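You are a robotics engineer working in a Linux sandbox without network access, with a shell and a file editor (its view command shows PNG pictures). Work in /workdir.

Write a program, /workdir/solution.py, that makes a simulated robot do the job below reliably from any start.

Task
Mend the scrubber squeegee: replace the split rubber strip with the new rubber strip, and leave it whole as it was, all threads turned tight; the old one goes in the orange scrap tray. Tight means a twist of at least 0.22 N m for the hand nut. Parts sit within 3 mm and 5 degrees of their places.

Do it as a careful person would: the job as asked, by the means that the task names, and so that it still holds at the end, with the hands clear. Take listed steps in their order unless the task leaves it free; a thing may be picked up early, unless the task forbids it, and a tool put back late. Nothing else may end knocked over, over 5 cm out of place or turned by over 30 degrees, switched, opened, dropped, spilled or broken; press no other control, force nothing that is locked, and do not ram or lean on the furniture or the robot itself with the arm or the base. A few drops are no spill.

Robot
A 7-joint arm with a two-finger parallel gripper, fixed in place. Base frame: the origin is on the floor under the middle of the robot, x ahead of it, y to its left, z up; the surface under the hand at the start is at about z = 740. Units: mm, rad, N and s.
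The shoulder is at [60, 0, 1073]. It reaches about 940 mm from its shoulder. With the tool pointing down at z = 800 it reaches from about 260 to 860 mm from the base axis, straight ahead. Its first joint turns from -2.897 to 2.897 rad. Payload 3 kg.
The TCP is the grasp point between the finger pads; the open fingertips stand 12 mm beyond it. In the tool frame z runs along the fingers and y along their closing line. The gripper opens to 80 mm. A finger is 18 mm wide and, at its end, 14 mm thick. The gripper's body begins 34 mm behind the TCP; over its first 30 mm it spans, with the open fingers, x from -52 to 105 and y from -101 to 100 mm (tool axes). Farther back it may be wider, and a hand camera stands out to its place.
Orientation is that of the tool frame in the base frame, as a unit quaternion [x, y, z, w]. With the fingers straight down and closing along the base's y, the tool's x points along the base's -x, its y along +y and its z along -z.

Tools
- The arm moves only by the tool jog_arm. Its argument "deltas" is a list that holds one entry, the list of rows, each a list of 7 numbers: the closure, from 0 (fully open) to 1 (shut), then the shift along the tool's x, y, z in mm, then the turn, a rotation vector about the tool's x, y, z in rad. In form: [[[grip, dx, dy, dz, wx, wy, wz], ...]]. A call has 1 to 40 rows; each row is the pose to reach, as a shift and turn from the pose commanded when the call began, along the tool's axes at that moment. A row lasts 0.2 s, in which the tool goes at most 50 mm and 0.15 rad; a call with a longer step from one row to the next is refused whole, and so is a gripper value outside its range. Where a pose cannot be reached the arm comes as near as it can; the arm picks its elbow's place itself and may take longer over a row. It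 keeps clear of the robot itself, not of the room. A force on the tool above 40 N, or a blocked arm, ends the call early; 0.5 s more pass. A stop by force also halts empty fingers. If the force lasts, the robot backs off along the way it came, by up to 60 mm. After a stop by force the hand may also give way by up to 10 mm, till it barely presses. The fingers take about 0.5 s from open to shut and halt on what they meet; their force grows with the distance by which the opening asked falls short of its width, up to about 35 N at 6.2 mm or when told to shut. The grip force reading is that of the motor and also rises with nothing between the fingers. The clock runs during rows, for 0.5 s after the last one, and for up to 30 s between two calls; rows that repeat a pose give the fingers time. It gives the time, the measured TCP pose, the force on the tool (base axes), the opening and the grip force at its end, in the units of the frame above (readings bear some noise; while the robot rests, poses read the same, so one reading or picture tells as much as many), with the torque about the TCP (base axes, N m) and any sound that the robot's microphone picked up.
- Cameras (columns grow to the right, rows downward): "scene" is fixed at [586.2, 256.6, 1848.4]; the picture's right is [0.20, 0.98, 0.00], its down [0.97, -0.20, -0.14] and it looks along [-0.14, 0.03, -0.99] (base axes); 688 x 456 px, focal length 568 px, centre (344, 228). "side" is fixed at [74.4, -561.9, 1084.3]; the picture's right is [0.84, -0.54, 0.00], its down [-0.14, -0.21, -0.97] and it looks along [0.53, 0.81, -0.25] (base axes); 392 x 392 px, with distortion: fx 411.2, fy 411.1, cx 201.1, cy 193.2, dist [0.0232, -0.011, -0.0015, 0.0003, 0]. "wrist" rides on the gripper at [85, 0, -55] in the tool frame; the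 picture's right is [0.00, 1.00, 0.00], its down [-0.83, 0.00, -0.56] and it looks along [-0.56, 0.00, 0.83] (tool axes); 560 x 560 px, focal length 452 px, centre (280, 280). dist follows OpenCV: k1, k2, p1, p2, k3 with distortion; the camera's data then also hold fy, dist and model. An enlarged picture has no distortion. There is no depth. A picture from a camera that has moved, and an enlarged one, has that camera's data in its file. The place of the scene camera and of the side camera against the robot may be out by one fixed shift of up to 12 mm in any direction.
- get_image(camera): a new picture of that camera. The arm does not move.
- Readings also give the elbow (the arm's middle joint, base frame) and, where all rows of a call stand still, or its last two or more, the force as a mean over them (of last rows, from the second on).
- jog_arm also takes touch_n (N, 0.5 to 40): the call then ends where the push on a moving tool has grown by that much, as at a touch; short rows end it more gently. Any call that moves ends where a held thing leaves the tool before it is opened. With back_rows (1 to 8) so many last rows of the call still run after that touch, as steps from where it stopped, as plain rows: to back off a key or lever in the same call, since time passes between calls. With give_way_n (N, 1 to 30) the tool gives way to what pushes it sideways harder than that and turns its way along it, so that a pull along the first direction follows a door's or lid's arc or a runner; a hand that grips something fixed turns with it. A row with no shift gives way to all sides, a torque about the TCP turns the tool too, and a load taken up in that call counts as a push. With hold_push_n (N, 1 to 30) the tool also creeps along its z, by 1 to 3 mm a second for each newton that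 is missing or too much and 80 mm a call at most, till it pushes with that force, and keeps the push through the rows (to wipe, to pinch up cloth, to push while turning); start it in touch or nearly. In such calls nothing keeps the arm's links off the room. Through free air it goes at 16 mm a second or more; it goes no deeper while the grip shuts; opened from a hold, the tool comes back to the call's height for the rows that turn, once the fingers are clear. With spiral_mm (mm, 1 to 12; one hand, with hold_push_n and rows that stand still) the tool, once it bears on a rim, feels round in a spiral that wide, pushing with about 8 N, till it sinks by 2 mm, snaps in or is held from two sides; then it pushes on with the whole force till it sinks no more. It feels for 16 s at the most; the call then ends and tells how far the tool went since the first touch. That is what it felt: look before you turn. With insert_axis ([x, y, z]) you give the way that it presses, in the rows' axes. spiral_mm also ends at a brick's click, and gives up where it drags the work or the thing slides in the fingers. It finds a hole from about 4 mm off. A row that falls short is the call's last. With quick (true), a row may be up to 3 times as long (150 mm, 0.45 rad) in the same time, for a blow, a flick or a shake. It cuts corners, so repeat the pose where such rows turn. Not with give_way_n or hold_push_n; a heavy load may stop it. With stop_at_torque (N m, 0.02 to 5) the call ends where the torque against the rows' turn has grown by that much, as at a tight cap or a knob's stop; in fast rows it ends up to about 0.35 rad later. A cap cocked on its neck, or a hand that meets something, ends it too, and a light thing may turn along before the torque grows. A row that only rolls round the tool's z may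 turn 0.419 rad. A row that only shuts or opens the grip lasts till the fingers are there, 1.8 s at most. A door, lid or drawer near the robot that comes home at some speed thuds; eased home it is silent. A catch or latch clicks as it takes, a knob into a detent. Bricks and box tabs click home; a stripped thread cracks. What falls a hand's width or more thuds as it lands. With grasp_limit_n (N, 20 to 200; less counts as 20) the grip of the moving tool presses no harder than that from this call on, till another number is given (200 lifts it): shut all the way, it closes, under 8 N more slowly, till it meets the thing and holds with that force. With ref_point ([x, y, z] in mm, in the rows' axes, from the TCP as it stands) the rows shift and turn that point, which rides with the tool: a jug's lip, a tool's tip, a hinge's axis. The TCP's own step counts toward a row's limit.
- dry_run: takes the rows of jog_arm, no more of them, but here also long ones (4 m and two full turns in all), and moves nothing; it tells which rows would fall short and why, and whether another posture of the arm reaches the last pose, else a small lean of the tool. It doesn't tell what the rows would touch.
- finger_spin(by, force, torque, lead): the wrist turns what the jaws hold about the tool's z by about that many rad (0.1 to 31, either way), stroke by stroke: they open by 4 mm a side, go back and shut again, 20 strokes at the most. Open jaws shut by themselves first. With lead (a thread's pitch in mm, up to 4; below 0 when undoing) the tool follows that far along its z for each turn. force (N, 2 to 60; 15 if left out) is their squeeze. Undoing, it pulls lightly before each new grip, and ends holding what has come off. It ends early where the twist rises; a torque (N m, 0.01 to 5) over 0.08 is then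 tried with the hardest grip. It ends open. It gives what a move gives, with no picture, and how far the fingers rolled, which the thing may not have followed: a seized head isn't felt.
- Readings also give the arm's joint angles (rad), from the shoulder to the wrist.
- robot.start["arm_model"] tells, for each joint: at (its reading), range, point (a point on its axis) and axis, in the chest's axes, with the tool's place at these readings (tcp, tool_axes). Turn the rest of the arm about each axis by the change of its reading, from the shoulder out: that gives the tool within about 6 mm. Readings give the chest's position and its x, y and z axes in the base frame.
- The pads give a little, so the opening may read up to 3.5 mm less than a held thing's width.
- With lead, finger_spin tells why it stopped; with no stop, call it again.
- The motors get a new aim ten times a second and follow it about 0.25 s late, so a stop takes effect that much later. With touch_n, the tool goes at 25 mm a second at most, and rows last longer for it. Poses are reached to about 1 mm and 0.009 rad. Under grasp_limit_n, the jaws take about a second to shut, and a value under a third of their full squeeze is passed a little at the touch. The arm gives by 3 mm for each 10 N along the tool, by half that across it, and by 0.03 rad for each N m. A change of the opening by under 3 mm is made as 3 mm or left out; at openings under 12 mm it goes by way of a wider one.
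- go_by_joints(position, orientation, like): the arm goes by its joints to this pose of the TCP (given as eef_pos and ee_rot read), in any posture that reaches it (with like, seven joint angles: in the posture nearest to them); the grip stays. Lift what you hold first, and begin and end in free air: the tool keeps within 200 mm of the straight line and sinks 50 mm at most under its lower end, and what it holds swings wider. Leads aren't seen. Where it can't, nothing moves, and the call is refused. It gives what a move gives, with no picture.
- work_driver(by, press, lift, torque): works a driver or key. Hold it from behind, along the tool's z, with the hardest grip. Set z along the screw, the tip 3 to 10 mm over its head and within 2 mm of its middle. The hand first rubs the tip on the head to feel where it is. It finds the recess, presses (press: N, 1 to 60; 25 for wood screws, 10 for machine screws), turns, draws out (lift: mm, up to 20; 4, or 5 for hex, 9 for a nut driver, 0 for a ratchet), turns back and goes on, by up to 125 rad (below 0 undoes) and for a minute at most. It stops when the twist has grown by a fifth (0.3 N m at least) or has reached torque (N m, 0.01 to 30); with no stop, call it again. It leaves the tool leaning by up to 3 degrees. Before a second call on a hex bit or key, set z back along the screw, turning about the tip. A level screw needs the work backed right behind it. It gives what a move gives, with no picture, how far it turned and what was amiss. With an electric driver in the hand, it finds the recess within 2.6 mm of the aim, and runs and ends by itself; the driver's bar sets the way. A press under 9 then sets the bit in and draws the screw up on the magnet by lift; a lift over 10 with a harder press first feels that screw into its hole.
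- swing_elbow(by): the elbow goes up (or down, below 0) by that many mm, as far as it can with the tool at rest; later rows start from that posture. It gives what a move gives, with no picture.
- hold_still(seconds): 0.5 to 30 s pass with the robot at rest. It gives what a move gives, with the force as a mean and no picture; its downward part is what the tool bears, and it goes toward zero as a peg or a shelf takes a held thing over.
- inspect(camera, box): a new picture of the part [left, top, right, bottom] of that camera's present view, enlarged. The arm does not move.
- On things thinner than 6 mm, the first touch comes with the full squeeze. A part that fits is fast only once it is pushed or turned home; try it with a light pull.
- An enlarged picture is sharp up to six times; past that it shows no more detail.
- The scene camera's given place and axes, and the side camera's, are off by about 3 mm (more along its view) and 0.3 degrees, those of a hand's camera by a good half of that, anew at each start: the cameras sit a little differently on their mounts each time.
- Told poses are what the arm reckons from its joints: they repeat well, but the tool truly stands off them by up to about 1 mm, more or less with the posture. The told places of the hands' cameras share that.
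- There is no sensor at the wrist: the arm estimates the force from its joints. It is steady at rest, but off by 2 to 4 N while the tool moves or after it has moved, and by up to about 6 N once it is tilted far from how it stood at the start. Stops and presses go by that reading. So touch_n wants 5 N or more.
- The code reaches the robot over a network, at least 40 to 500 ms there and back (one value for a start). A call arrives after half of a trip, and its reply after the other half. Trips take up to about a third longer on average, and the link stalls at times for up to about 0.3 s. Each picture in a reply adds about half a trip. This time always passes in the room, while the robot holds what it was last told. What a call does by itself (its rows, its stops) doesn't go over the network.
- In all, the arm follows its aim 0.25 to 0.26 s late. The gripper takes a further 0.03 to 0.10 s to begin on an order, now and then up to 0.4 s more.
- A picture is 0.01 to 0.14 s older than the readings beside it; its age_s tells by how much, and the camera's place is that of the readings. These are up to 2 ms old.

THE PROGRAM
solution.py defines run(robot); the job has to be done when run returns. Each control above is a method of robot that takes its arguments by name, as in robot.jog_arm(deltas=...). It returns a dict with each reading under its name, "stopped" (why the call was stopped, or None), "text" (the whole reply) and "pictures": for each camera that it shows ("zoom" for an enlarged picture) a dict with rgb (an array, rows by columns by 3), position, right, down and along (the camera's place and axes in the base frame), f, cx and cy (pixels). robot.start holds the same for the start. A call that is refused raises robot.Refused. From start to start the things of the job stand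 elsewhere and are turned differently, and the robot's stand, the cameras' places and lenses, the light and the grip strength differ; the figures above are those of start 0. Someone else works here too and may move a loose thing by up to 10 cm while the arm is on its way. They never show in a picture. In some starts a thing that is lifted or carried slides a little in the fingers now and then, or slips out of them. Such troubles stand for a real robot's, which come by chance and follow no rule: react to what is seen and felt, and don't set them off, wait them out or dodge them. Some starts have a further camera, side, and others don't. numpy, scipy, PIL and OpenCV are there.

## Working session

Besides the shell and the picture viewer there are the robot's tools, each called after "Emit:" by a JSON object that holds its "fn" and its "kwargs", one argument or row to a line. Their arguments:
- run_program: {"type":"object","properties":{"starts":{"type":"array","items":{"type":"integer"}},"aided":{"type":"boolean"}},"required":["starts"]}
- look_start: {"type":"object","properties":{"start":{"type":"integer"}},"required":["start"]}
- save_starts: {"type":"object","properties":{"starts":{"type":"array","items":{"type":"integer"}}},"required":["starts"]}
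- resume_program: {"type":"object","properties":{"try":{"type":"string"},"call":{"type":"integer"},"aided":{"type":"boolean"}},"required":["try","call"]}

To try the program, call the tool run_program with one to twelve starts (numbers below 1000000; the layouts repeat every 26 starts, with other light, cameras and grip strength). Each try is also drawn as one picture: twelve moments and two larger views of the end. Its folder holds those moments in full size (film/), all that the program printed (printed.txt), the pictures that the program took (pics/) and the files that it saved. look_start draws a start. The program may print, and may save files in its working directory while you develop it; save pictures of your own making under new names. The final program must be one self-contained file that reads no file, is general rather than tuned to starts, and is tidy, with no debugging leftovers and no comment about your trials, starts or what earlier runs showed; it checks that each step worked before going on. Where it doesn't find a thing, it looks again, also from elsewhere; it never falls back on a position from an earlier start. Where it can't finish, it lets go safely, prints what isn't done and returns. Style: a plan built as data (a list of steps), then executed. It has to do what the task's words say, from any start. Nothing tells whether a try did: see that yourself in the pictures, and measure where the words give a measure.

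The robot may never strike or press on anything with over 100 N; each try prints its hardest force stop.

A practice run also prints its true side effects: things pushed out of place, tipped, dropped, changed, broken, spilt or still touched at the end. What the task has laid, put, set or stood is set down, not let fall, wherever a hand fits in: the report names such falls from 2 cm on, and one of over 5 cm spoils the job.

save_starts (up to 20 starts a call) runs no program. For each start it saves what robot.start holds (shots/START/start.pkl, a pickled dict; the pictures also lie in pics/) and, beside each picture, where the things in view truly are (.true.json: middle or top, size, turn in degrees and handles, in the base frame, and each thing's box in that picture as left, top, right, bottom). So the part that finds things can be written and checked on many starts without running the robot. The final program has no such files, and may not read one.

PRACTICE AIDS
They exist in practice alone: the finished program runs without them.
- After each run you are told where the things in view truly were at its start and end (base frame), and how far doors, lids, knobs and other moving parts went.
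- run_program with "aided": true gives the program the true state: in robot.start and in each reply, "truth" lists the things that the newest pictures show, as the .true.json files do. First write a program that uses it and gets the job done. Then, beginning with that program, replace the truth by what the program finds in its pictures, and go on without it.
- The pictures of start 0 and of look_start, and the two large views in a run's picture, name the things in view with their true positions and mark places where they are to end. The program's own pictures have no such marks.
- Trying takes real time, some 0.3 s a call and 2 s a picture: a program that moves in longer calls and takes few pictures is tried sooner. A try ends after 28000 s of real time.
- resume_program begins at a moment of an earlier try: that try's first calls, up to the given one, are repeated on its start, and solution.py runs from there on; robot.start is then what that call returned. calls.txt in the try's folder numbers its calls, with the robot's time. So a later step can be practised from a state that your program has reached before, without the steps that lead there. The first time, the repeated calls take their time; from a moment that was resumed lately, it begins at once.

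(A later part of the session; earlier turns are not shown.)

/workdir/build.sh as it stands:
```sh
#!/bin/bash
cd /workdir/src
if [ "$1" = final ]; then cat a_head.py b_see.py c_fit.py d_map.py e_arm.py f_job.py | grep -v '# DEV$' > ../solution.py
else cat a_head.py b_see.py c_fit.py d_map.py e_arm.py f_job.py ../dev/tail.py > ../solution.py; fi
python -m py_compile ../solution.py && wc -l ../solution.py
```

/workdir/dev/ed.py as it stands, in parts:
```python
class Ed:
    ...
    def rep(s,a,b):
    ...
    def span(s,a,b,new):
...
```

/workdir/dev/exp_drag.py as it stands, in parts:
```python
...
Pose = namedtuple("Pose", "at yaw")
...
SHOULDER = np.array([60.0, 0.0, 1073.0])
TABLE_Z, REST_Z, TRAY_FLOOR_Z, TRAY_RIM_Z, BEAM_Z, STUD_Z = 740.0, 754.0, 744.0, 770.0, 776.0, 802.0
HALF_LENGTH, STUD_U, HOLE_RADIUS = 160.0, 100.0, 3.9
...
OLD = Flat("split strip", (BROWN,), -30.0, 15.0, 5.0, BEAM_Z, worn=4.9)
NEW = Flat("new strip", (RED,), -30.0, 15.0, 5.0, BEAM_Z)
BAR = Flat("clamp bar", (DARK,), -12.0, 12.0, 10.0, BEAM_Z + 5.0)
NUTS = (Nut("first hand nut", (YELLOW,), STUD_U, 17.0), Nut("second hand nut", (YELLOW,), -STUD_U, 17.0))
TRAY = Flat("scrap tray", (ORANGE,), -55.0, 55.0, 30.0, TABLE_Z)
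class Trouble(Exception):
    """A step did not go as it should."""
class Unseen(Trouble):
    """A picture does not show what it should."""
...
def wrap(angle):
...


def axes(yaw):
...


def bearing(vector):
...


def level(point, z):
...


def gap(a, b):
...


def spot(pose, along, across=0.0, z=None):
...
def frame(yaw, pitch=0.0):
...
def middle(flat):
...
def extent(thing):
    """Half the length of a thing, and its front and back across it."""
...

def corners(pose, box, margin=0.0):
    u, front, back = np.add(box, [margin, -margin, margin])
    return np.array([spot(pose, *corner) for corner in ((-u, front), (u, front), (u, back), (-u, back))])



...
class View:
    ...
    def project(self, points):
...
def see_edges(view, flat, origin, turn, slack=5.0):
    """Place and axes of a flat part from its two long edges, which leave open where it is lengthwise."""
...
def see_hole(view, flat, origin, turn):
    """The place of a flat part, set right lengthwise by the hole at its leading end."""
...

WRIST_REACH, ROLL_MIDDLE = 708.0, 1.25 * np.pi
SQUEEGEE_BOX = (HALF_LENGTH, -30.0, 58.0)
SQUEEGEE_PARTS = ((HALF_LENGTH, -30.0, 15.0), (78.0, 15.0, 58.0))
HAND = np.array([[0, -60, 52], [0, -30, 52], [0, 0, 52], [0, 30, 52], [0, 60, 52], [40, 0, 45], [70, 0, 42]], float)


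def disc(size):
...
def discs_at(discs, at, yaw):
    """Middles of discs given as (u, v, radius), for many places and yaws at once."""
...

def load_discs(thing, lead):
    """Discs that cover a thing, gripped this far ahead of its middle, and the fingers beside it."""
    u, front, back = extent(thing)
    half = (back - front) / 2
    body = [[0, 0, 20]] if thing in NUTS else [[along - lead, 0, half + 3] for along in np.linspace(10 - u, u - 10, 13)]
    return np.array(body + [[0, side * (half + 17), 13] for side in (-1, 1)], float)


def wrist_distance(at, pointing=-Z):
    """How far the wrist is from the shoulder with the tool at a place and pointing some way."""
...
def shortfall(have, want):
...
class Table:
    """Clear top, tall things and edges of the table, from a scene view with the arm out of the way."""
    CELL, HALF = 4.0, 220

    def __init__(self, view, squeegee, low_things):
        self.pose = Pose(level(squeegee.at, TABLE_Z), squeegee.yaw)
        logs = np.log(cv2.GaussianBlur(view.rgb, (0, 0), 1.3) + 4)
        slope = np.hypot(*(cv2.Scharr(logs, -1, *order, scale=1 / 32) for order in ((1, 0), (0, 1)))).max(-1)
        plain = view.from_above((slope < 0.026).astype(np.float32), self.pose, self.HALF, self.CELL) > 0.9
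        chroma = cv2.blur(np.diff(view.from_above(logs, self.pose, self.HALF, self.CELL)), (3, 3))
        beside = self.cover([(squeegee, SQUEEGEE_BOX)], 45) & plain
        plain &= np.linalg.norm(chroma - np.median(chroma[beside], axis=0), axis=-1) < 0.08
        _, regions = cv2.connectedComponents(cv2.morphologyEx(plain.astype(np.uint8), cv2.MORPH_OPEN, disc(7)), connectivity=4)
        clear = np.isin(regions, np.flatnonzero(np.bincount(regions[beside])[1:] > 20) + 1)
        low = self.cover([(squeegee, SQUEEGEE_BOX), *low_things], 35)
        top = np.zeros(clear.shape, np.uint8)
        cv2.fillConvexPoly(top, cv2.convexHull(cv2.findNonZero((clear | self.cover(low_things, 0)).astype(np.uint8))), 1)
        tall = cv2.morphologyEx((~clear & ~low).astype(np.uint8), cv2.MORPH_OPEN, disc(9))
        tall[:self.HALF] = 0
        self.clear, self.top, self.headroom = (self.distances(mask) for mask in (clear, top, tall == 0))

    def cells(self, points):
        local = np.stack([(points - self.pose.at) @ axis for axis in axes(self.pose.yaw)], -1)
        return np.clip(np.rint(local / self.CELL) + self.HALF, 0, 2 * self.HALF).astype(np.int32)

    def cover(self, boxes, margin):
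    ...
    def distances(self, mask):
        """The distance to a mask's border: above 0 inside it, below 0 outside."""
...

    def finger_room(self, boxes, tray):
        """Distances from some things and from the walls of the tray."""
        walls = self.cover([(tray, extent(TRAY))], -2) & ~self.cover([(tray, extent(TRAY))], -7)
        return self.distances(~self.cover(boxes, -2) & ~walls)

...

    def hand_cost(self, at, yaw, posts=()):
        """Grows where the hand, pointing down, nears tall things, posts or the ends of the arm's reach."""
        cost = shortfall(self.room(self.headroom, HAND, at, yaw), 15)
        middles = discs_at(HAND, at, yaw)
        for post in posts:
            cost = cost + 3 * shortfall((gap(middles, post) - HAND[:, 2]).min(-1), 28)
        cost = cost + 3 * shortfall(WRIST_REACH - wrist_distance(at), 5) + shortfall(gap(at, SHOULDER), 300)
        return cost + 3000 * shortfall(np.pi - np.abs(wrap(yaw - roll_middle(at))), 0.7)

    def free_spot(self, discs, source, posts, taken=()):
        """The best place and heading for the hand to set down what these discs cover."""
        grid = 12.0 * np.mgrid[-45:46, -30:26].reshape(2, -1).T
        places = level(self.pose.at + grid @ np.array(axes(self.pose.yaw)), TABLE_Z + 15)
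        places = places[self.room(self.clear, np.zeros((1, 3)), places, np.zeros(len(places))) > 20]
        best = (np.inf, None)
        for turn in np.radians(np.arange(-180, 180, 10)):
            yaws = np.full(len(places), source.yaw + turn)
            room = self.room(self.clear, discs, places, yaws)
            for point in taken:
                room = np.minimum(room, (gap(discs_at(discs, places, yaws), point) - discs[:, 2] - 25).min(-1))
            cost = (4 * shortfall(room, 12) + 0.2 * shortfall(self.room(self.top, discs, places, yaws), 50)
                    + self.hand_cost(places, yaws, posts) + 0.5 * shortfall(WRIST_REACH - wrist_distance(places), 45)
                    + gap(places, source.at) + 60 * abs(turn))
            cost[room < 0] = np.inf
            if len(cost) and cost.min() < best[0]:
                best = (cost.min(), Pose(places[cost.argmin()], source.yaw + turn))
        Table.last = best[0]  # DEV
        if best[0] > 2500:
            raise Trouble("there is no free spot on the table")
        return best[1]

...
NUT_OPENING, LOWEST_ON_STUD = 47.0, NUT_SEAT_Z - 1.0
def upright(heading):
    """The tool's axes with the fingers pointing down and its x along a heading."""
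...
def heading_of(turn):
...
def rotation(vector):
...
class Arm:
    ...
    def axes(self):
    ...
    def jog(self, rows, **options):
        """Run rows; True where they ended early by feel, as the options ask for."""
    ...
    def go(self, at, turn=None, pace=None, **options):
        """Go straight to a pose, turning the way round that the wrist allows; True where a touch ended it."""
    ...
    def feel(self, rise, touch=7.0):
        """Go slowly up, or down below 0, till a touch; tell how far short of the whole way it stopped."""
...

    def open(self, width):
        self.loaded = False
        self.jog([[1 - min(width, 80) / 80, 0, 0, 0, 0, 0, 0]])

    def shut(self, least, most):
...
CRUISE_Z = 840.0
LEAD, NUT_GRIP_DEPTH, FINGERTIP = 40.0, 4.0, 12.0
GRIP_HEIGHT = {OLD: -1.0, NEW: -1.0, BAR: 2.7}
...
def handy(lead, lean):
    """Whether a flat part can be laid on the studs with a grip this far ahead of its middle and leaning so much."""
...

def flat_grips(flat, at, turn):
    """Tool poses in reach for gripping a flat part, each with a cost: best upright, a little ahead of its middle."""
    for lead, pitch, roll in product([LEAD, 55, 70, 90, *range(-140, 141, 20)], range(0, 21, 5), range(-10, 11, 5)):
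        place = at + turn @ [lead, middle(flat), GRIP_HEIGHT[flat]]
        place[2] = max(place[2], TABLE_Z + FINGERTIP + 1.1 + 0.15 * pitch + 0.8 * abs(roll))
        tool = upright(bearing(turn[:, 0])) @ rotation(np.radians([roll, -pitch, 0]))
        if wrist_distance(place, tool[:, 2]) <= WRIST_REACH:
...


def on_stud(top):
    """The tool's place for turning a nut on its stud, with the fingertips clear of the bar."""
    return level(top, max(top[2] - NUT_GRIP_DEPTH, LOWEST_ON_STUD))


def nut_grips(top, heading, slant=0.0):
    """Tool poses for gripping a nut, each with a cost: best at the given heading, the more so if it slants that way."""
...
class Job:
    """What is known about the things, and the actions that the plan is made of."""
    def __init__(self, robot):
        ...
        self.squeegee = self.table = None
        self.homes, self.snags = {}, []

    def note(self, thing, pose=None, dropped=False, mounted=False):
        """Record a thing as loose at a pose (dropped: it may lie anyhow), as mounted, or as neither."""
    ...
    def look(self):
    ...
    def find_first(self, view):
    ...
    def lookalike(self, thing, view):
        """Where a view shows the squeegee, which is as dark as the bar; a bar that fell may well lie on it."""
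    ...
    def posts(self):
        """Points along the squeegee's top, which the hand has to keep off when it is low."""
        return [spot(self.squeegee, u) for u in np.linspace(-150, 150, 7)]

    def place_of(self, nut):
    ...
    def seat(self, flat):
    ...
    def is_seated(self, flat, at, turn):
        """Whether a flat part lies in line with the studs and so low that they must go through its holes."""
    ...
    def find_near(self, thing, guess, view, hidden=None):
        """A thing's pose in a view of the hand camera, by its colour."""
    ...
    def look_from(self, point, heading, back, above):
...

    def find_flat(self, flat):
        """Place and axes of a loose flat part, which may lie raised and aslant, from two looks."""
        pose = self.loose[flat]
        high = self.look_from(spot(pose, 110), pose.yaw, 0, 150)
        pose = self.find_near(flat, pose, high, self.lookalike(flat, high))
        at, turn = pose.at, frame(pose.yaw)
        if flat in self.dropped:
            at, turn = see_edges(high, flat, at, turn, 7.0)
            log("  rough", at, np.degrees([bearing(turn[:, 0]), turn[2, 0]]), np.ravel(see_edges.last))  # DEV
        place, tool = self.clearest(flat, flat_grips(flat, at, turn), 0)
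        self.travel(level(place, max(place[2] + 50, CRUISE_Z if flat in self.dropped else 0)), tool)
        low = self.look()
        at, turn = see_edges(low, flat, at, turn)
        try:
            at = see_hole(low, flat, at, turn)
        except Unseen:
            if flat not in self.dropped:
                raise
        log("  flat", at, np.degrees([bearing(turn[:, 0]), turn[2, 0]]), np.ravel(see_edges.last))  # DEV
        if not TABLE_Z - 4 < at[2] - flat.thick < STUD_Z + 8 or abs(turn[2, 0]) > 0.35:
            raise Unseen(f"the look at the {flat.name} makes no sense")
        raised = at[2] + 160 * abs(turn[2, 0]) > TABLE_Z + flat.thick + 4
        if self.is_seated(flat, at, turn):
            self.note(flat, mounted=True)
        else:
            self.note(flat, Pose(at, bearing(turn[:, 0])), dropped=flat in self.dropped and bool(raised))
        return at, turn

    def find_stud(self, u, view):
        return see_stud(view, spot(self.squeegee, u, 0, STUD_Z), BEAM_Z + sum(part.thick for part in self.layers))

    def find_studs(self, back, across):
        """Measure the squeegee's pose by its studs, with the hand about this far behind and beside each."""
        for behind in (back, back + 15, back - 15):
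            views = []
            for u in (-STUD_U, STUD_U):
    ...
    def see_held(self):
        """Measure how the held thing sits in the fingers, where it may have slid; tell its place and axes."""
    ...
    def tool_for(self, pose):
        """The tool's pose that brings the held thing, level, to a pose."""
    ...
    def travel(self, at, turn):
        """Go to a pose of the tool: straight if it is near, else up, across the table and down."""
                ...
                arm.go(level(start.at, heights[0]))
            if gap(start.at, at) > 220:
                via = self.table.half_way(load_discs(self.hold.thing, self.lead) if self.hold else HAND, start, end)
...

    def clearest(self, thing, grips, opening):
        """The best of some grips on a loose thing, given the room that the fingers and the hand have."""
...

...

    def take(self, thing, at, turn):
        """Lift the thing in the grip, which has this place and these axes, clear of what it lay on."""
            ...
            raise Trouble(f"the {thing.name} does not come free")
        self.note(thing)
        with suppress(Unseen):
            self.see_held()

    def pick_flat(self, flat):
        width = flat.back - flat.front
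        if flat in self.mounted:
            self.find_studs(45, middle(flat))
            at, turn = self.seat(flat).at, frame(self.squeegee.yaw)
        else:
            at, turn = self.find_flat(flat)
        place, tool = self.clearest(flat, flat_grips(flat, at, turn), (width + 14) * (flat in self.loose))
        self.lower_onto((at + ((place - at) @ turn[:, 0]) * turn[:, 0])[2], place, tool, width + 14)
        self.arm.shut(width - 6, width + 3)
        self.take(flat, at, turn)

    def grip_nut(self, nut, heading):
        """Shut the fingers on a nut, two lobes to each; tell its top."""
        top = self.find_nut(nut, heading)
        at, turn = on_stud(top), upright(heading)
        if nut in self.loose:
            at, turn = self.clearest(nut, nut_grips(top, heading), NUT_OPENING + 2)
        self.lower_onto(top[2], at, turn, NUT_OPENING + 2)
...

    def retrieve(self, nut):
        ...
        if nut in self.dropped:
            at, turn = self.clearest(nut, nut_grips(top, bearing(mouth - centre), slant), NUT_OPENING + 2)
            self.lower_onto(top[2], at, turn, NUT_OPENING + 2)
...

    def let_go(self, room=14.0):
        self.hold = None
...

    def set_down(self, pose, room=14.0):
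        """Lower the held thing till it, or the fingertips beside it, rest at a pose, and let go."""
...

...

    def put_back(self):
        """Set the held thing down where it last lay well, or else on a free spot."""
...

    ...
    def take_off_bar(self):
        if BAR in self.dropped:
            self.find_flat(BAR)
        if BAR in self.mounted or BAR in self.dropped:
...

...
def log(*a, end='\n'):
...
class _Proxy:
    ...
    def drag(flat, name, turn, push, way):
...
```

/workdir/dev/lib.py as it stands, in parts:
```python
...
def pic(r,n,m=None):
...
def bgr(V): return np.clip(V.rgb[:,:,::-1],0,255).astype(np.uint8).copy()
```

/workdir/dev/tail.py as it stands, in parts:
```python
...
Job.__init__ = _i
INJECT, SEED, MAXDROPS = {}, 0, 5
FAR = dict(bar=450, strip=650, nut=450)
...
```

View /workdir/view/m.png

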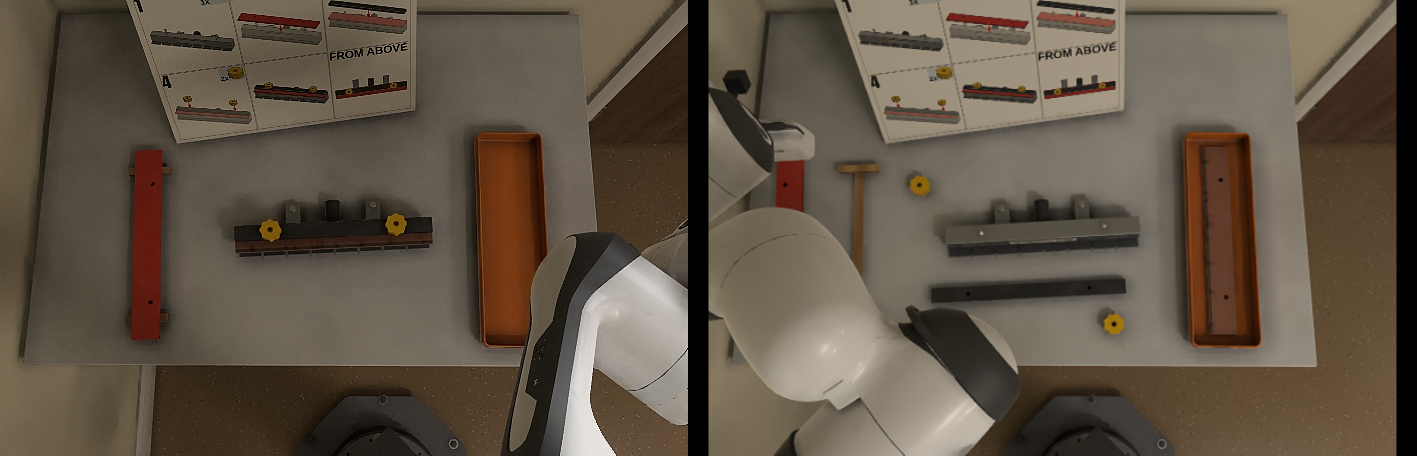

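```bash
cd /workdir; cp -r src dev/src_034; cd src; cat ../dev/ed.py; PYTHONPATH=../dev python - <<'E'
from ed import Ed
d=Ed('d_map')
d.rep('''[40, 0, 45], [70, 0, 42]], float)
''','''[40, 0, 45], [70, 0, 42]], float)
DRAGS = np.array([(0, 0), *((0, v) for v in (-55, -35, -20, 20, 35, 55)), *((u, 0) for u in (-100, -60, 60, 100))], float)
''')
d.rep('''def load_discs(thing, lead):
    """Discs that cover a thing, gripped this far ahead of its middle, and the fingers beside it."""
    u, front, back = extent(thing)
    half = (back - front) / 2
    body = [[0, 0, 20]] if thing in NUTS else [[along - lead, 0, half + 3] for along in np.linspace(10 - u, u - 10, 13)]
    return np.array(body + [[0, side * (half + 17), 13] for side in (-1, 1)], float)
''','''def body_discs(thing, lead=0.0):
    """Discs that cover a thing, from a point this far ahead of its middle."""
    if thing in NUTS:
        return np.array([[0.0, 0.0, 20.0]])
    return np.array([[u - lead, 0, breadth(thing) / 2 + 3] for u in np.linspace(10 - HALF_LENGTH, HALF_LENGTH - 10, 13)])


def finger_discs(opening, radius):
    return np.array([[0, side * (opening / 2 + 7), radius] for side in (-1, 1)])


def load_discs(thing, lead):
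    """Discs that cover a thing, gripped this far ahead of its middle, and the open fingers beside it."""
    return np.vstack([body_discs(thing, lead), finger_discs(breadth(thing) + 20, 13)])
''')
d.rep('''    """Clear top, tall things and edges of the table, from a scene view with the arm out of the way."""''',
'''    """Clear top, edges and tall things of the table, from a scene view. Beyond its ends there may be walls."""''')
d.rep('''        tall[:self.HALF] = 0
        self.clear, self.top, self.headroom = (self.distances(mask) for mask in (clear, top, tall == 0))
''','''        tall[:self.HALF] = 0
        tall[np.maximum.accumulate(top[::-1])[::-1] == 0] = 1
        cv2.circle(tall, self.cells(SHOULDER).tolist(), int(BASE_RADIUS / self.CELL), 1, -1)
        self.clear, self.top, self.headroom = (self.distances(mask) for mask in (clear, top, tall == 0))
        self.berth = self.distances(~self.cover([(squeegee, SQUEEGEE_BOX)], 0))
''')
d.rep('WRIST_REACH, ROLL_MIDDLE = 708.0, 1.25 * np.pi','WRIST_REACH, ROLL_MIDDLE, BASE_RADIUS = 708.0, 1.25 * np.pi, 110.0')
d.span('    def finger_room(','    def hand_cost(','''    def obstacles(self, boxes, squeegee, tray):
        """Distances from some low things, and from the squeegee and the tray's walls, where the fingers flare."""
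        walls = self.cover([(tray, extent(TRAY))], 6) & ~self.cover([(tray, extent(TRAY))], -10)
        return self.distances(~(self.cover(boxes, -2) | self.cover([(squeegee, box) for box in SQUEEGEE_PARTS], 6) | walls))

    def clearances(self, field, discs, at, yaw):
        cells = self.cells(discs_at(discs, at, yaw))
        return field[cells[..., 1], cells[..., 0]] - discs[:, 2]

    def room(self, field, discs, at, yaw):
        return self.clearances(field, discs, at, yaw).min(-1)

    def drag_cost(self, field, flat, pose, shift):
        """Grows where a shift pushes a flat part into things or towards the table's edge."""
        way = spot(pose, 0, middle(flat)) + np.outer(np.linspace(0, 1, 5), shift)
        discs, yaws = body_discs(flat), np.full(len(way), pose.yaw)
        rooms = self.clearances(field, discs, way, yaws)
        return (0.3 * np.linalg.norm(shift) + shortfall(rooms, np.minimum(rooms[0], -5) - 4).sum()
                + shortfall(self.room(self.top, discs, way, yaws)[-1], 0))

''')
d.rep('''                    + gap(places, source.at) + 60 * abs(turn))''','''                    + 0.06 * shortfall(self.room(self.berth, discs[:-2], places, yaws), 100) + gap(places, source.at) + 60 * abs(turn))''')
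d.rep('if best[0] > 2500:','if best[0] > 6000:')

a=Ed('a_head')
a.rep('''def corners(''','''def breadth(thing):
    _, front, back = extent(thing)
    return back - front


def corners(''')

e=Ed('e_arm')
e.rep('''    def open(self, width):''','''    def drag(self, shift):
        """Press lightly on what the fingertips touch, and take it along."""
        shares = np.r_[0, 0, np.linspace(0, 1, int(np.linalg.norm(shift) / 3) + 2)]
        self.jog([[self.closure, *share * shift @ self.aim_axes, 0, 0, 0] for share in shares], hold_push_n=5)

    def open(self, width):''')

f=Ed('f_job')
f.span('def flat_grips(','def on_stud(','''def flat_grips(flat, at, turn, doubt=0.0):
    """Tool poses in reach for gripping a flat part, which may lie lower by some doubt, each with a cost."""
    for lead, pitch, roll in product([LEAD, 55, 70, 90, *range(-140, 141, 20)], range(0, 21, 5), range(-10, 11, 5)):
        place = at + turn @ [lead, middle(flat), GRIP_HEIGHT[flat]]
        place[2] = max(place[2] - doubt, TABLE_Z + FINGERTIP + 1.1 + 0.15 * pitch + 0.8 * abs(roll))
        tool = upright(bearing(turn[:, 0])) @ rotation(np.radians([roll, -pitch, 0]))
        if wrist_distance(place, tool[:, 2]) <= WRIST_REACH:
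            cost = abs(lead - LEAD) + 6 * max(abs(lead) - 90, 0) + 6 * pitch + 12 * abs(roll)
            yield place, tool, cost + (0 if handy(lead, np.radians(pitch + 2 * abs(roll))) else 100)


''')
f.rep('self.homes, self.snags = {}, []','self.homes, self.tried = {}, []')
f.rep('''        """Points along the squeegee's top, which the hand has to keep off when it is low."""
        return [spot(self.squeegee, u) for u in np.linspace(-150, 150, 7)]
''','''        """Points of the squeegee which the hand has to keep off when it is low: the studs, and the bar on them."""
        return [spot(self.squeegee, u) for u in (np.linspace(-150, 150, 7) if BAR in self.mounted else (-STUD_U, STUD_U))]
''')
f.span('    def find_flat(','    def find_stud(','''    def find_flat(self, flat):
        """Place and axes of a loose flat part, which may lie raised, aslant or upside down, from two looks."""
        pose, fell = self.loose[flat], flat in self.dropped
        high = self.look_from(spot(pose, 110), pose.yaw, 0, 150)
        self.loose[flat] = pose = self.find_near(flat, pose, high, self.lookalike(flat, high))
        at, turn = pose.at, frame(pose.yaw)
        if fell:
            at, turn = see_edges(high, flat, at, turn, 7.0)
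            log("  rough", at, np.degrees([bearing(turn[:, 0]), turn[2, 0]]), np.ravel(see_edges.last))  # DEV
        place, tool, _ = self.clearest(flat, flat_grips(flat, at, turn))
        self.travel(level(place, max(place[2] + 50, CRUISE_Z if fell else 0)), tool)
        low = self.look()
        at, turn = see_edges(low, flat, at, turn)
        try:
            at = see_hole(low, flat, at, turn)
        except Unseen:
            if not fell:
                raise
            if flat is NEW:
                with suppress(Unseen):
                    at, turn = see_hole(low, flat, at + 2 * middle(flat) * turn[:, 1], turn), turn @ frame(np.pi)
        log("  flat", at, np.degrees([bearing(turn[:, 0]), turn[2, 0]]), np.ravel(see_edges.last))  # DEV
        if not TABLE_Z - 4 < at[2] - flat.thick < STUD_Z + 8 or abs(turn[2, 0]) > 0.35:
            raise Unseen(f"the look at the {flat.name} makes no sense")
        lowest = TABLE_Z + flat.thick
        raised = bool((fell or pose.at[2] > lowest) and at[2] + HALF_LENGTH * abs(turn[2, 0]) > lowest + 4)
        if not raised:
            at, turn = level(at, lowest), frame(bearing(turn[:, 0]))
        if self.is_seated(flat, at, turn):
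            self.note(flat, mounted=True)
        else:
            self.note(flat, Pose(at, bearing(turn[:, 0])), dropped=fell and raised)
        return at, turn

''')
f.rep('''            if gap(start.at, at) > 220:''','''            if gap(start.at, at) > 220 or self.hold and abs(wrap(end.yaw - start.yaw)) > 2:''')
f.span('    def clearest(','    def take(','''    def obstacles(self, thing):
        boxes = [(pose, extent(other)) for other, pose in self.loose.items() if other not in (thing, TRAY)]
        return self.table.obstacles(boxes, self.squeegee, self.loose[TRAY])

    def clearest(self, thing, grips, opening=0.0, shift=0.0):
        """The best of some grips and its cost. With an opening, the room for fingers and hand counts, after some shift."""
        grips = list(grips)
        if not grips:
            raise Trouble(f"the {thing.name} is out of reach")
        places, tools, costs = (np.array(part) for part in zip(*grips))
        places, headings = places + shift, np.array([heading_of(tool) for tool in tools])
        if opening:
            room = self.table.room(self.obstacles(thing), finger_discs(opening, 9), places, headings)
            costs = costs + 4 * np.minimum(shortfall(room, 4), 150)
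            if thing in self.dropped or thing is not NEW:
                posts = self.posts if places[:, 2].min() < BEAM_Z else ()
                costs = costs + np.minimum(0.3 * self.table.hand_cost(places, headings, posts), 4000)
            for grip in self.tried:
                costs = costs + 1000 * (gap(places, grip.at) + 30 * np.abs(np.sin(headings - grip.yaw)) < 18)
        return places[costs.argmin()], tools[costs.argmin()], costs.min()

    def make_room(self, flat):
        """Where the fingers have no room beside a loose flat part, drag it to where they have; tell if it was tried."""
        arm, pose = self.arm, self.loose[flat]
        grips, field = list(flat_grips(flat, pose.at, frame(pose.yaw))), self.obstacles(flat)
        shifts = DRAGS @ np.array(axes(pose.yaw))
        costs = [self.clearest(flat, grips, breadth(flat) + FINGER_PLAY, shift)[2] + self.table.drag_cost(field, flat, pose, shift)
                 for shift in shifts]
        costs[0] += 1000 if len(self.tried) > 1 else -120
        log("  drag costs", np.round(costs))  # DEV
        best = np.argmin(costs)
        if best == 0 or pose.at[2] > BEAM_Z - 4:
            return False
        aside = 0.3 * breadth(flat) * np.sign(DRAGS[best, 1]) * axes(pose.yaw)[1]
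        place, tool, _ = self.clearest(flat, grips, 1.0, aside)
        arm.open(0)
        self.travel(level(place, CRUISE_Z), tool)
        arm.go(level(place, STUD_Z + FINGERTIP + 5))
        if 1 < arm.feel(TABLE_Z + FINGERTIP + 1 - arm.aim_at[2], touch=6) < BEAM_Z - TABLE_Z - 4:
            arm.drag(shifts[best])
            self.note(flat, Pose(pose.at + shifts[best], pose.yaw), dropped=True)
        arm.go(arm.aim_at + 30 * Z)
        arm.open(80)
        self.tried.clear()
        return True

    def find_free(self, flat):
        """Place and axes of a loose flat part, once there is room to grip it."""
        for _ in range(3):
            try:
                at, turn = self.find_flat(flat)
            except Unseen:
                if flat not in self.dropped or not self.make_room(flat):
                    raise
            else:
                if flat in self.mounted or flat not in self.dropped and at[2] > REST_Z or not self.make_room(flat):
                    return at, turn
        return self.find_flat(flat)

    def lower_onto(self, top_z, at, turn, opening):
        """Bring the open fingers down round a thing whose top is at some height."""
        self.tried.append(Pose(at, heading_of(turn)))
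        self.arm.open(opening)
        self.travel(at + 25 * Z, turn)
        if self.arm.feel(at[2] - self.arm.aim_at[2]) > max(2.5, top_z - at[2] + FINGERTIP - 5):
            raise Trouble("the fingers came down on something")

''')
f.rep('''        self.note(thing)
        with suppress(Unseen):''','''        self.note(thing)
        self.tried.clear()
        with suppress(Unseen):''')
f.span('    def pick_flat(','    def grip_nut(','''    def pick_flat(self, flat):
        width, opening = breadth(flat), breadth(flat) + FINGER_PLAY
        if flat in self.mounted:
            self.find_studs(45, middle(flat))
            at, turn = self.seat(flat).at, frame(self.squeegee.yaw)
        else:
            at, turn = self.find_free(flat)
        grips = flat_grips(flat, at, turn, 10.0 if flat in self.dropped else 0.0)
        place, tool, cost = self.clearest(flat, grips, opening if flat in self.loose else 0.0)
        log("  grip cost", cost)  # DEV
        self.lower_onto((at + ((place - at) @ turn[:, 0]) * turn[:, 0])[2], place, tool, opening)
        self.arm.shut(width - 6, width + 3)
        self.take(flat, at, turn)

''')
f.rep('LEAD, NUT_GRIP_DEPTH, FINGERTIP = 40.0, 4.0, 12.0','LEAD, NUT_GRIP_DEPTH, FINGERTIP, FINGER_PLAY = 40.0, 4.0, 12.0, 14.0')
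f.rep('at, turn = self.clearest(nut, nut_grips(top, heading), NUT_OPENING + 2)','at, turn, _ = self.clearest(nut, nut_grips(top, heading), NUT_OPENING + 2)')
f.rep('at, turn = self.clearest(nut, nut_grips(top, bearing','at, turn, _ = self.clearest(nut, nut_grips(top, bearing')
f.rep('def let_go(self, room=14.0):','def let_go(self, room=FINGER_PLAY):')
f.span('    def set_down(','    def put_back(','''    def set_down(self, pose, room=FINGER_PLAY):
        """Lower the held thing till it, or the fingertips beside it, rest at a pose, and let go."""
        thing, (at, turn) = self.hold.thing, self.tool_for(pose)
        lowest = pose.at[2] - thing.thick + FINGERTIP
        self.travel(level(at, max(at[2], lowest) + 40), turn)
        with suppress(Unseen):
            self.see_held()
        at, turn = self.tool_for(pose)
        self.arm.go(level(at, max(at[2], lowest) + 30), turn)
        short = self.arm.feel(-38, touch=6) - 8
        log("  set down short", short)  # DEV
        if not -7 < short < 12:
            raise Trouble(f"the {thing.name} did not come to rest where it should")
        self.note(thing, pose)
        if at[2] < lowest:
            self.arm.go(self.arm.aim_at + 2 * Z)
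        self.let_go(room)

    def park(self):
        """Set the held thing down on a free spot of the table; a nut leaves the best one to the bar."""
        thing, hand, taken = self.hold.thing, Pose(self.arm.at, heading_of(self.arm.axes)), ()
        if thing in NUTS:
            hand = Pose(hand.at, self.squeegee.yaw - np.pi / 2)
        if thing in NUTS and OLD in self.mounted:
            discs, studs = load_discs(BAR, LEAD), [spot(self.squeegee, nut.u) for nut in NUTS]
            bar = self.table.free_spot(discs, Pose(spot(self.squeegee, LEAD), self.squeegee.yaw), studs)
            taken = discs_at(discs, bar.at, np.array(bar.yaw))
        free = self.table.free_spot(load_discs(thing, self.lead), hand, self.posts, taken)
        log("  park", free.at, np.degrees(free.yaw), (free.at - self.squeegee.at) @ frame(self.squeegee.yaw), Table.last)  # DEV
        across = 0.0 if thing in NUTS else -middle(thing)
        self.set_down(Pose(spot(free, -self.lead, across, TABLE_Z + thing.thick), free.yaw))

''')
f.rep('''        if flat in self.dropped:
            self.find_flat(flat)
        if flat in self.mounted:
            return''','''        if flat in self.dropped:
            self.find_free(flat)
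        if flat in self.mounted:
            return''')
f.rep('''        if BAR in self.dropped:
            self.find_flat(BAR)''','''        if BAR in self.dropped:
            self.find_free(BAR)''')
E
cd ..; ./build.sh; ls dev/t2*.py dev/*table* 2>/dev/null; grep -l free_spot dev/*.py
```

```text
class Ed:
    def __init__(s,n): s.n='/workdir/src/'+n+'.py' if '/' not in n else n; s.t=open(s.n).read()
    def rep(s,a,b):
        assert a in s.t,a
        s.t=s.t.replace(a,b); s.save()
    def span(s,a,b,new):
        i=s.t.index(a); j=s.t.index(b,i+1) if b else len(s.t); s.t=s.t[:i]+new+s.t[j:]; s.save()
    def save(s): open(s.n,'w').write(s.t)
1528 ../solution.py
dev/t2.py
dev/t20.py
dev/t21.py
dev/t22.py
dev/t23.py
dev/t24.py
dev/t25.py
dev/t26.py
dev/t27.py
dev/t28.py
dev/exp_drag.py
dev/t11.py
```

```bash
cd /workdir; cat > dev/t29.py <<'E'
exec(open('/workdir/dev/lib.py').read())
runs={}
for d in sorted(glob.glob('/workdir/runs/0[23]*_start*')):
    r=(int(d.split('/')[-1][:3]),int(d.split('start')[-1]))
    if r[0]>=22 and os.path.exists(d+'/log.txt'): runs[r[1]%26]=r
ims=[]
class R: start=dict(eef_pos=[0,0,0],ee_rot=[0,1,0,0])
for k in sorted(runs):
    r=runs[k]; j=Job(R)
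    for n in (1,2,3):
        V=pic(r,n,np.zeros(6))
        if j.find_first(V): break
    T=Table(V,j.squeegee,[(p,extent(t)) for t,p in j.loose.items()]); sq=j.squeegee; F=frame(sq.yaw)
    out=[]; im=bgr(V)
    def draw(discs,p,c):
        for q,rad in zip(discs_at(discs,p.at,np.array(p.yaw)),discs[:,2]): cv2.circle(im,tuple(np.rint(V.project(q)).astype(int).tolist()),int(rad*V.f/np.linalg.norm(q-V.at)),c,1)
    try:
        d=load_discs(BAR,LEAD); studs=[spot(sq,n.u) for n in NUTS]
        b=T.free_spot(d,Pose(spot(sq,LEAD),sq.yaw),studs); out+=[(b.at-sq.at)@F[:,:2],round(np.degrees(wrap(b.yaw-sq.yaw))),round(Table.last)]; draw(d,b,(0,255,0))
        taken=list(discs_at(d,b.at,np.array(b.yaw)))
        for n in NUTS:
            d=load_discs(n,0); p=T.free_spot(d,Pose(spot(sq,n.u),sq.yaw-np.pi/2),j.posts,taken); taken.append(p.at); out+=[(p.at-sq.at)@F[:,:2],round(Table.last)]; draw(d,p,(0,255,255))
    except Trouble as e: out.append(str(e))
    print(k,r,*[np.round(o).astype(int) if isinstance(o,np.ndarray) else o for o in out])
    ys,xs=np.nonzero((T.headroom<0)&(T.headroom>-6)); P=T.pose.at+np.stack([xs-T.HALF,ys-T.HALF],-1)*T.CELL@np.array(axes(sq.yaw))
    for q in np.rint(V.project(P)).astype(int).tolist(): cv2.circle(im,tuple(q),0,(255,0,255),-1)
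    ims.append(cv2.resize(im,(460,305)))
while len(ims)%4: ims.append(ims[0]*0)
cv2.imwrite('/workdir/view/m.png',np.vstack([np.hstack(ims[i:i+4]) for i in range(0,len(ims),4)]))
E
python dev/t29.py
```

```text
0 (34, 0) [  36 -144] 0 145 [192 156] 257 [-264  -60] 181
1 (32, 27) [  36 -144] 0 145 [144 132] 334 [-204 -120] 243
2 (27, 28) [  36 -144] 0 145 [ 108 -204] 204 [ -96 -204] 204
3 (27, 29) [  36 -144] 0 145 [ 108 -204] 204 [ -84 -204] 205
4 (27, 30) [180 144] -10 241 [276  48] 183 [ -96 -144] 145
5 (32, 31) [ -36 -108] 0 365 [228 -12] 378 [-216 -168] 312
6 (27, 32) [ -36 -108] 0 598 [240 -72] 228 [-228  -36] 462
7 (27, 33) [  36 -144] 0 145 [ 108 -204] 204 [-216 -120] 238
8 (32, 34) [-240  120] 70 403 [120 144] 273 [-108  156] 191
9 (27, 35) [  36 -132] 0 146 [252 -96] 184 [-204 -180] 208
10 (27, 36) [  36 -144] 0 145 [ 228 -120] 180 [-132 -204] 261
11 (27, 37) [ -36 -120] 0 190 [264 -12] 232 [-168 -180] 194
12 (23, 12) [  36 -144] 0 146 [252 240] 284 [-204 -108] 240
13 (32, 117) [  36 -144] 0 145 [ 132 -204] 214 [-216 -132] 221
14 (23, 14) [  36 -144] 0 145 [ 108 -204] 204 [-216 -132] 225
15 (26, 15) [  60 -132] 0 176 [ 60 132] 359 [-132 -192] 254
16 (24, 16) [  12 -132] 0 158 [ 228 -120] 182 [-228 -180] 222
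17 (24, 17) [ -36 -108] 0 287 [132 156] 183 [-192 -168] 199
18 (26, 18) [  36 -144] 0 145 [ 216 -132] 210 [ -96 -204] 204
19 (26, 19) [  36 -144] 0 145 [ 228 -120] 180 [ -96 -204] 204
20 (26, 20) [-276   36] -80 430 [132 156] 184 [-36 156] 202
21 (26, 21) [  36 -132] 0 139 [264 -60] 180 [ -96 -192] 192
22 (32, 100) [  36 -132] 0 139 [ 108 -192] 192 [ -96 -192] 192
23 (26, 23) [  36 -132] 0 155 [-216 -120] 404 [-216  -48] 384
25 (32, 129) [-24 -96] 0 270 [252 -84] 201 [-276  -48] 182
```

View /workdir/view/m.png

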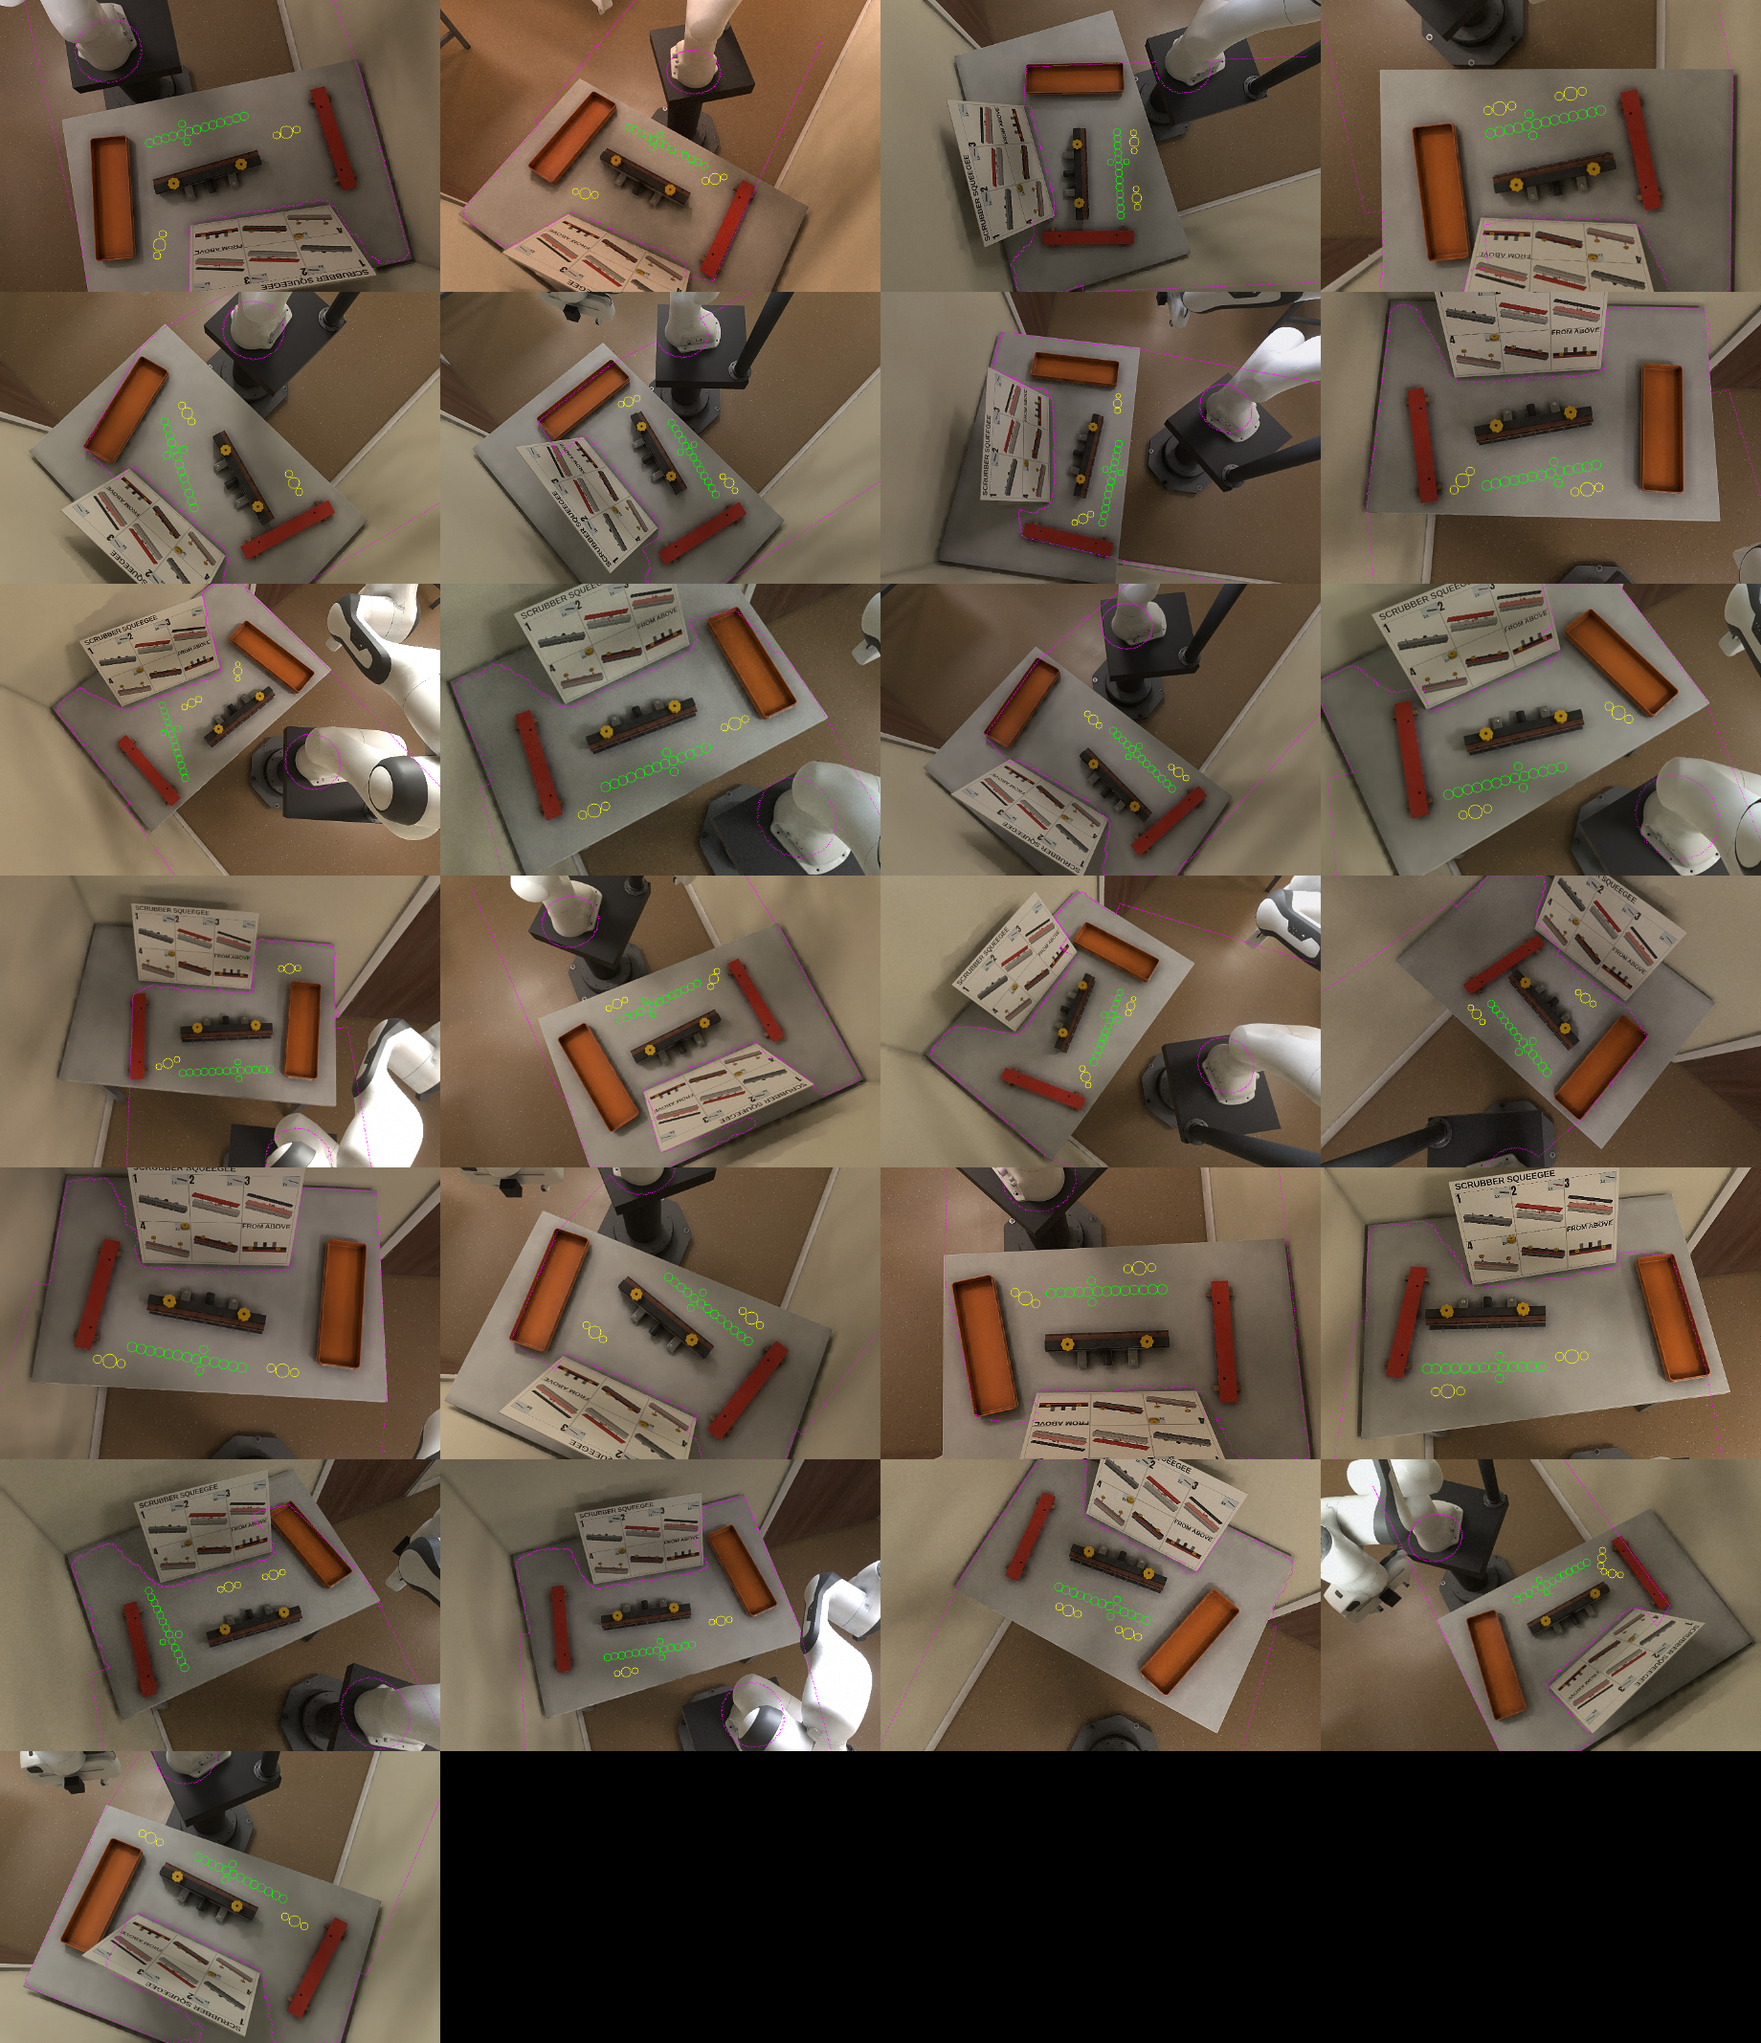

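```bash
cd /workdir/src; PYTHONPATH=../dev python - <<'E'
from ed import Ed
d=Ed('d_map')
d.rep("tall[np.maximum.accumulate(top[::-1])[::-1] == 0] = 1","tall[np.maximum.accumulate((top | self.cover(low_things, 70))[::-1])[::-1] == 0] = 1")
d.rep('''    def free_spot(self, discs, source, posts, taken=()):
        """The best place and heading for the hand to set down what these discs cover."""
''','''    def free_spot(self, thing, lead, source, posts, taken=()):
        """The best place and heading for the hand to set a thing down: clear of the squeegee and of the table's edge."""
        discs, (berth, verge) = load_discs(thing, lead), (55, 75) if thing in NUTS else (100, 50)
''')
d.rep("self.room(self.top, discs, places, yaws), 50)","self.room(self.top, discs, places, yaws), verge)")
d.rep("shortfall(self.room(self.berth, discs[:-2], places, yaws), 100) + gap","shortfall(self.room(self.berth, discs[:-2], places, yaws), berth)\n                    + gap")
f=Ed('f_job')
f.rep('''            discs, studs = load_discs(BAR, LEAD), [spot(self.squeegee, nut.u) for nut in NUTS]
            bar = self.table.free_spot(discs, Pose(spot(self.squeegee, LEAD), self.squeegee.yaw), studs)
            taken = discs_at(discs, bar.at, np.array(bar.yaw))
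        free = self.table.free_spot(load_discs(thing, self.lead), hand, self.posts, taken)''','''            studs = [spot(self.squeegee, nut.u) for nut in NUTS]
            bar = self.table.free_spot(BAR, LEAD, Pose(spot(self.squeegee, LEAD), self.squeegee.yaw), studs)
            taken = discs_at(load_discs(BAR, LEAD), bar.at, np.array(bar.yaw))
        free = self.table.free_spot(thing, self.lead, hand, self.posts, taken)''')
t=Ed('/workdir/dev/t29.py'); t.rep('T.free_spot(d,Pose(spot(sq,LEAD)','T.free_spot(BAR,LEAD,Pose(spot(sq,LEAD)'); t.rep('T.free_spot(d,Pose(spot(sq,n.u)','T.free_spot(n,0,Pose(spot(sq,n.u)')
t=Ed('/workdir/dev/tail.py'); t.rep('INJECT, SEED, MAXDROPS = {}, 0, 5','INJECT, SEED, MAXDROPS = dict(bar=0.7, strip=0.4), 0, 5')
E
cd ..; ./build.sh; python dev/t29.py | cut -c1-90
```

```text
1530 ../solution.py
0 (34, 0) [  36 -144] 0 145 [108 -84] 116 [-96 -84] 116
1 (32, 27) [  36 -144] 0 145 [120 -84] 160 [-60 -84] 135
2 (27, 28) [  36 -144] 0 145 [108 -84] 117 [-96 -84] 116
3 (27, 29) [  36 -144] 0 145 [108 -84] 106 [-96 -84] 116
4 (27, 30) [180 144] -10 241 [ 84 -84] 118 [-96 -96] 99
5 (32, 31) [ -36 -108] 0 365 [180 108] 203 [-216  -48] 357
6 (27, 32) [ -36 -108] 0 598 [192 108] 175 [-216  -36] 296
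7 (27, 33) [  36 -144] 0 145 [108 -84] 116 [-96 -84] 116
8 (32, 34) [-240  120] 70 403 [108 132] 159 [-108  144] 144
9 (27, 35) [  36 -132] 0 146 [204 -84] 137 [-204  -84] 139
10 (27, 36) [  36 -144] 0 145 [132 -84] 122 [-108  -84] 120
11 (27, 37) [ -36 -120] 0 190 [168 108] 187 [-216  -60] 244
12 (23, 12) [  36 -144] 0 146 [-36 -84] 192 [-120  -84] 118
13 (32, 117) [  36 -144] 0 145 [108 -84] 106 [-96 -84] 116
14 (23, 14) [  36 -144] 0 145 [144 -84] 127 [-96 -84] 116
15 (26, 15) [  60 -132] 0 176 [ 60 132] 243 [-324 -168] 280
16 (24, 16) [  12 -132] 0 158 [192 -96] 134 [-204  -72] 148
17 (24, 17) [ -36 -108] 0 287 [ 96 144] 144 [  0 132] 189
18 (26, 18) [  36 -144] 0 145 [120 -84] 118 [-96 -84] 116
19 (26, 19) [  36 -144] 0 145 [108 -84] 116 [-96 -84] 106
20 (26, 20) [-276   36] -80 430 [ 96 144] 144 [-96 144] 144
21 (26, 21) [  36 -132] 0 139 [192 -84] 132 [-192  -84] 143
22 (32, 100) [  36 -132] 0 139 [ 108 -192] 192 [-204  -84] 135
23 (26, 23) [  36 -132] 0 155 [180 108] 234 [-204  -84] 135
25 (32, 129) [-24 -96] 0 270 [204 -72] 193 [-264   60] 175
```

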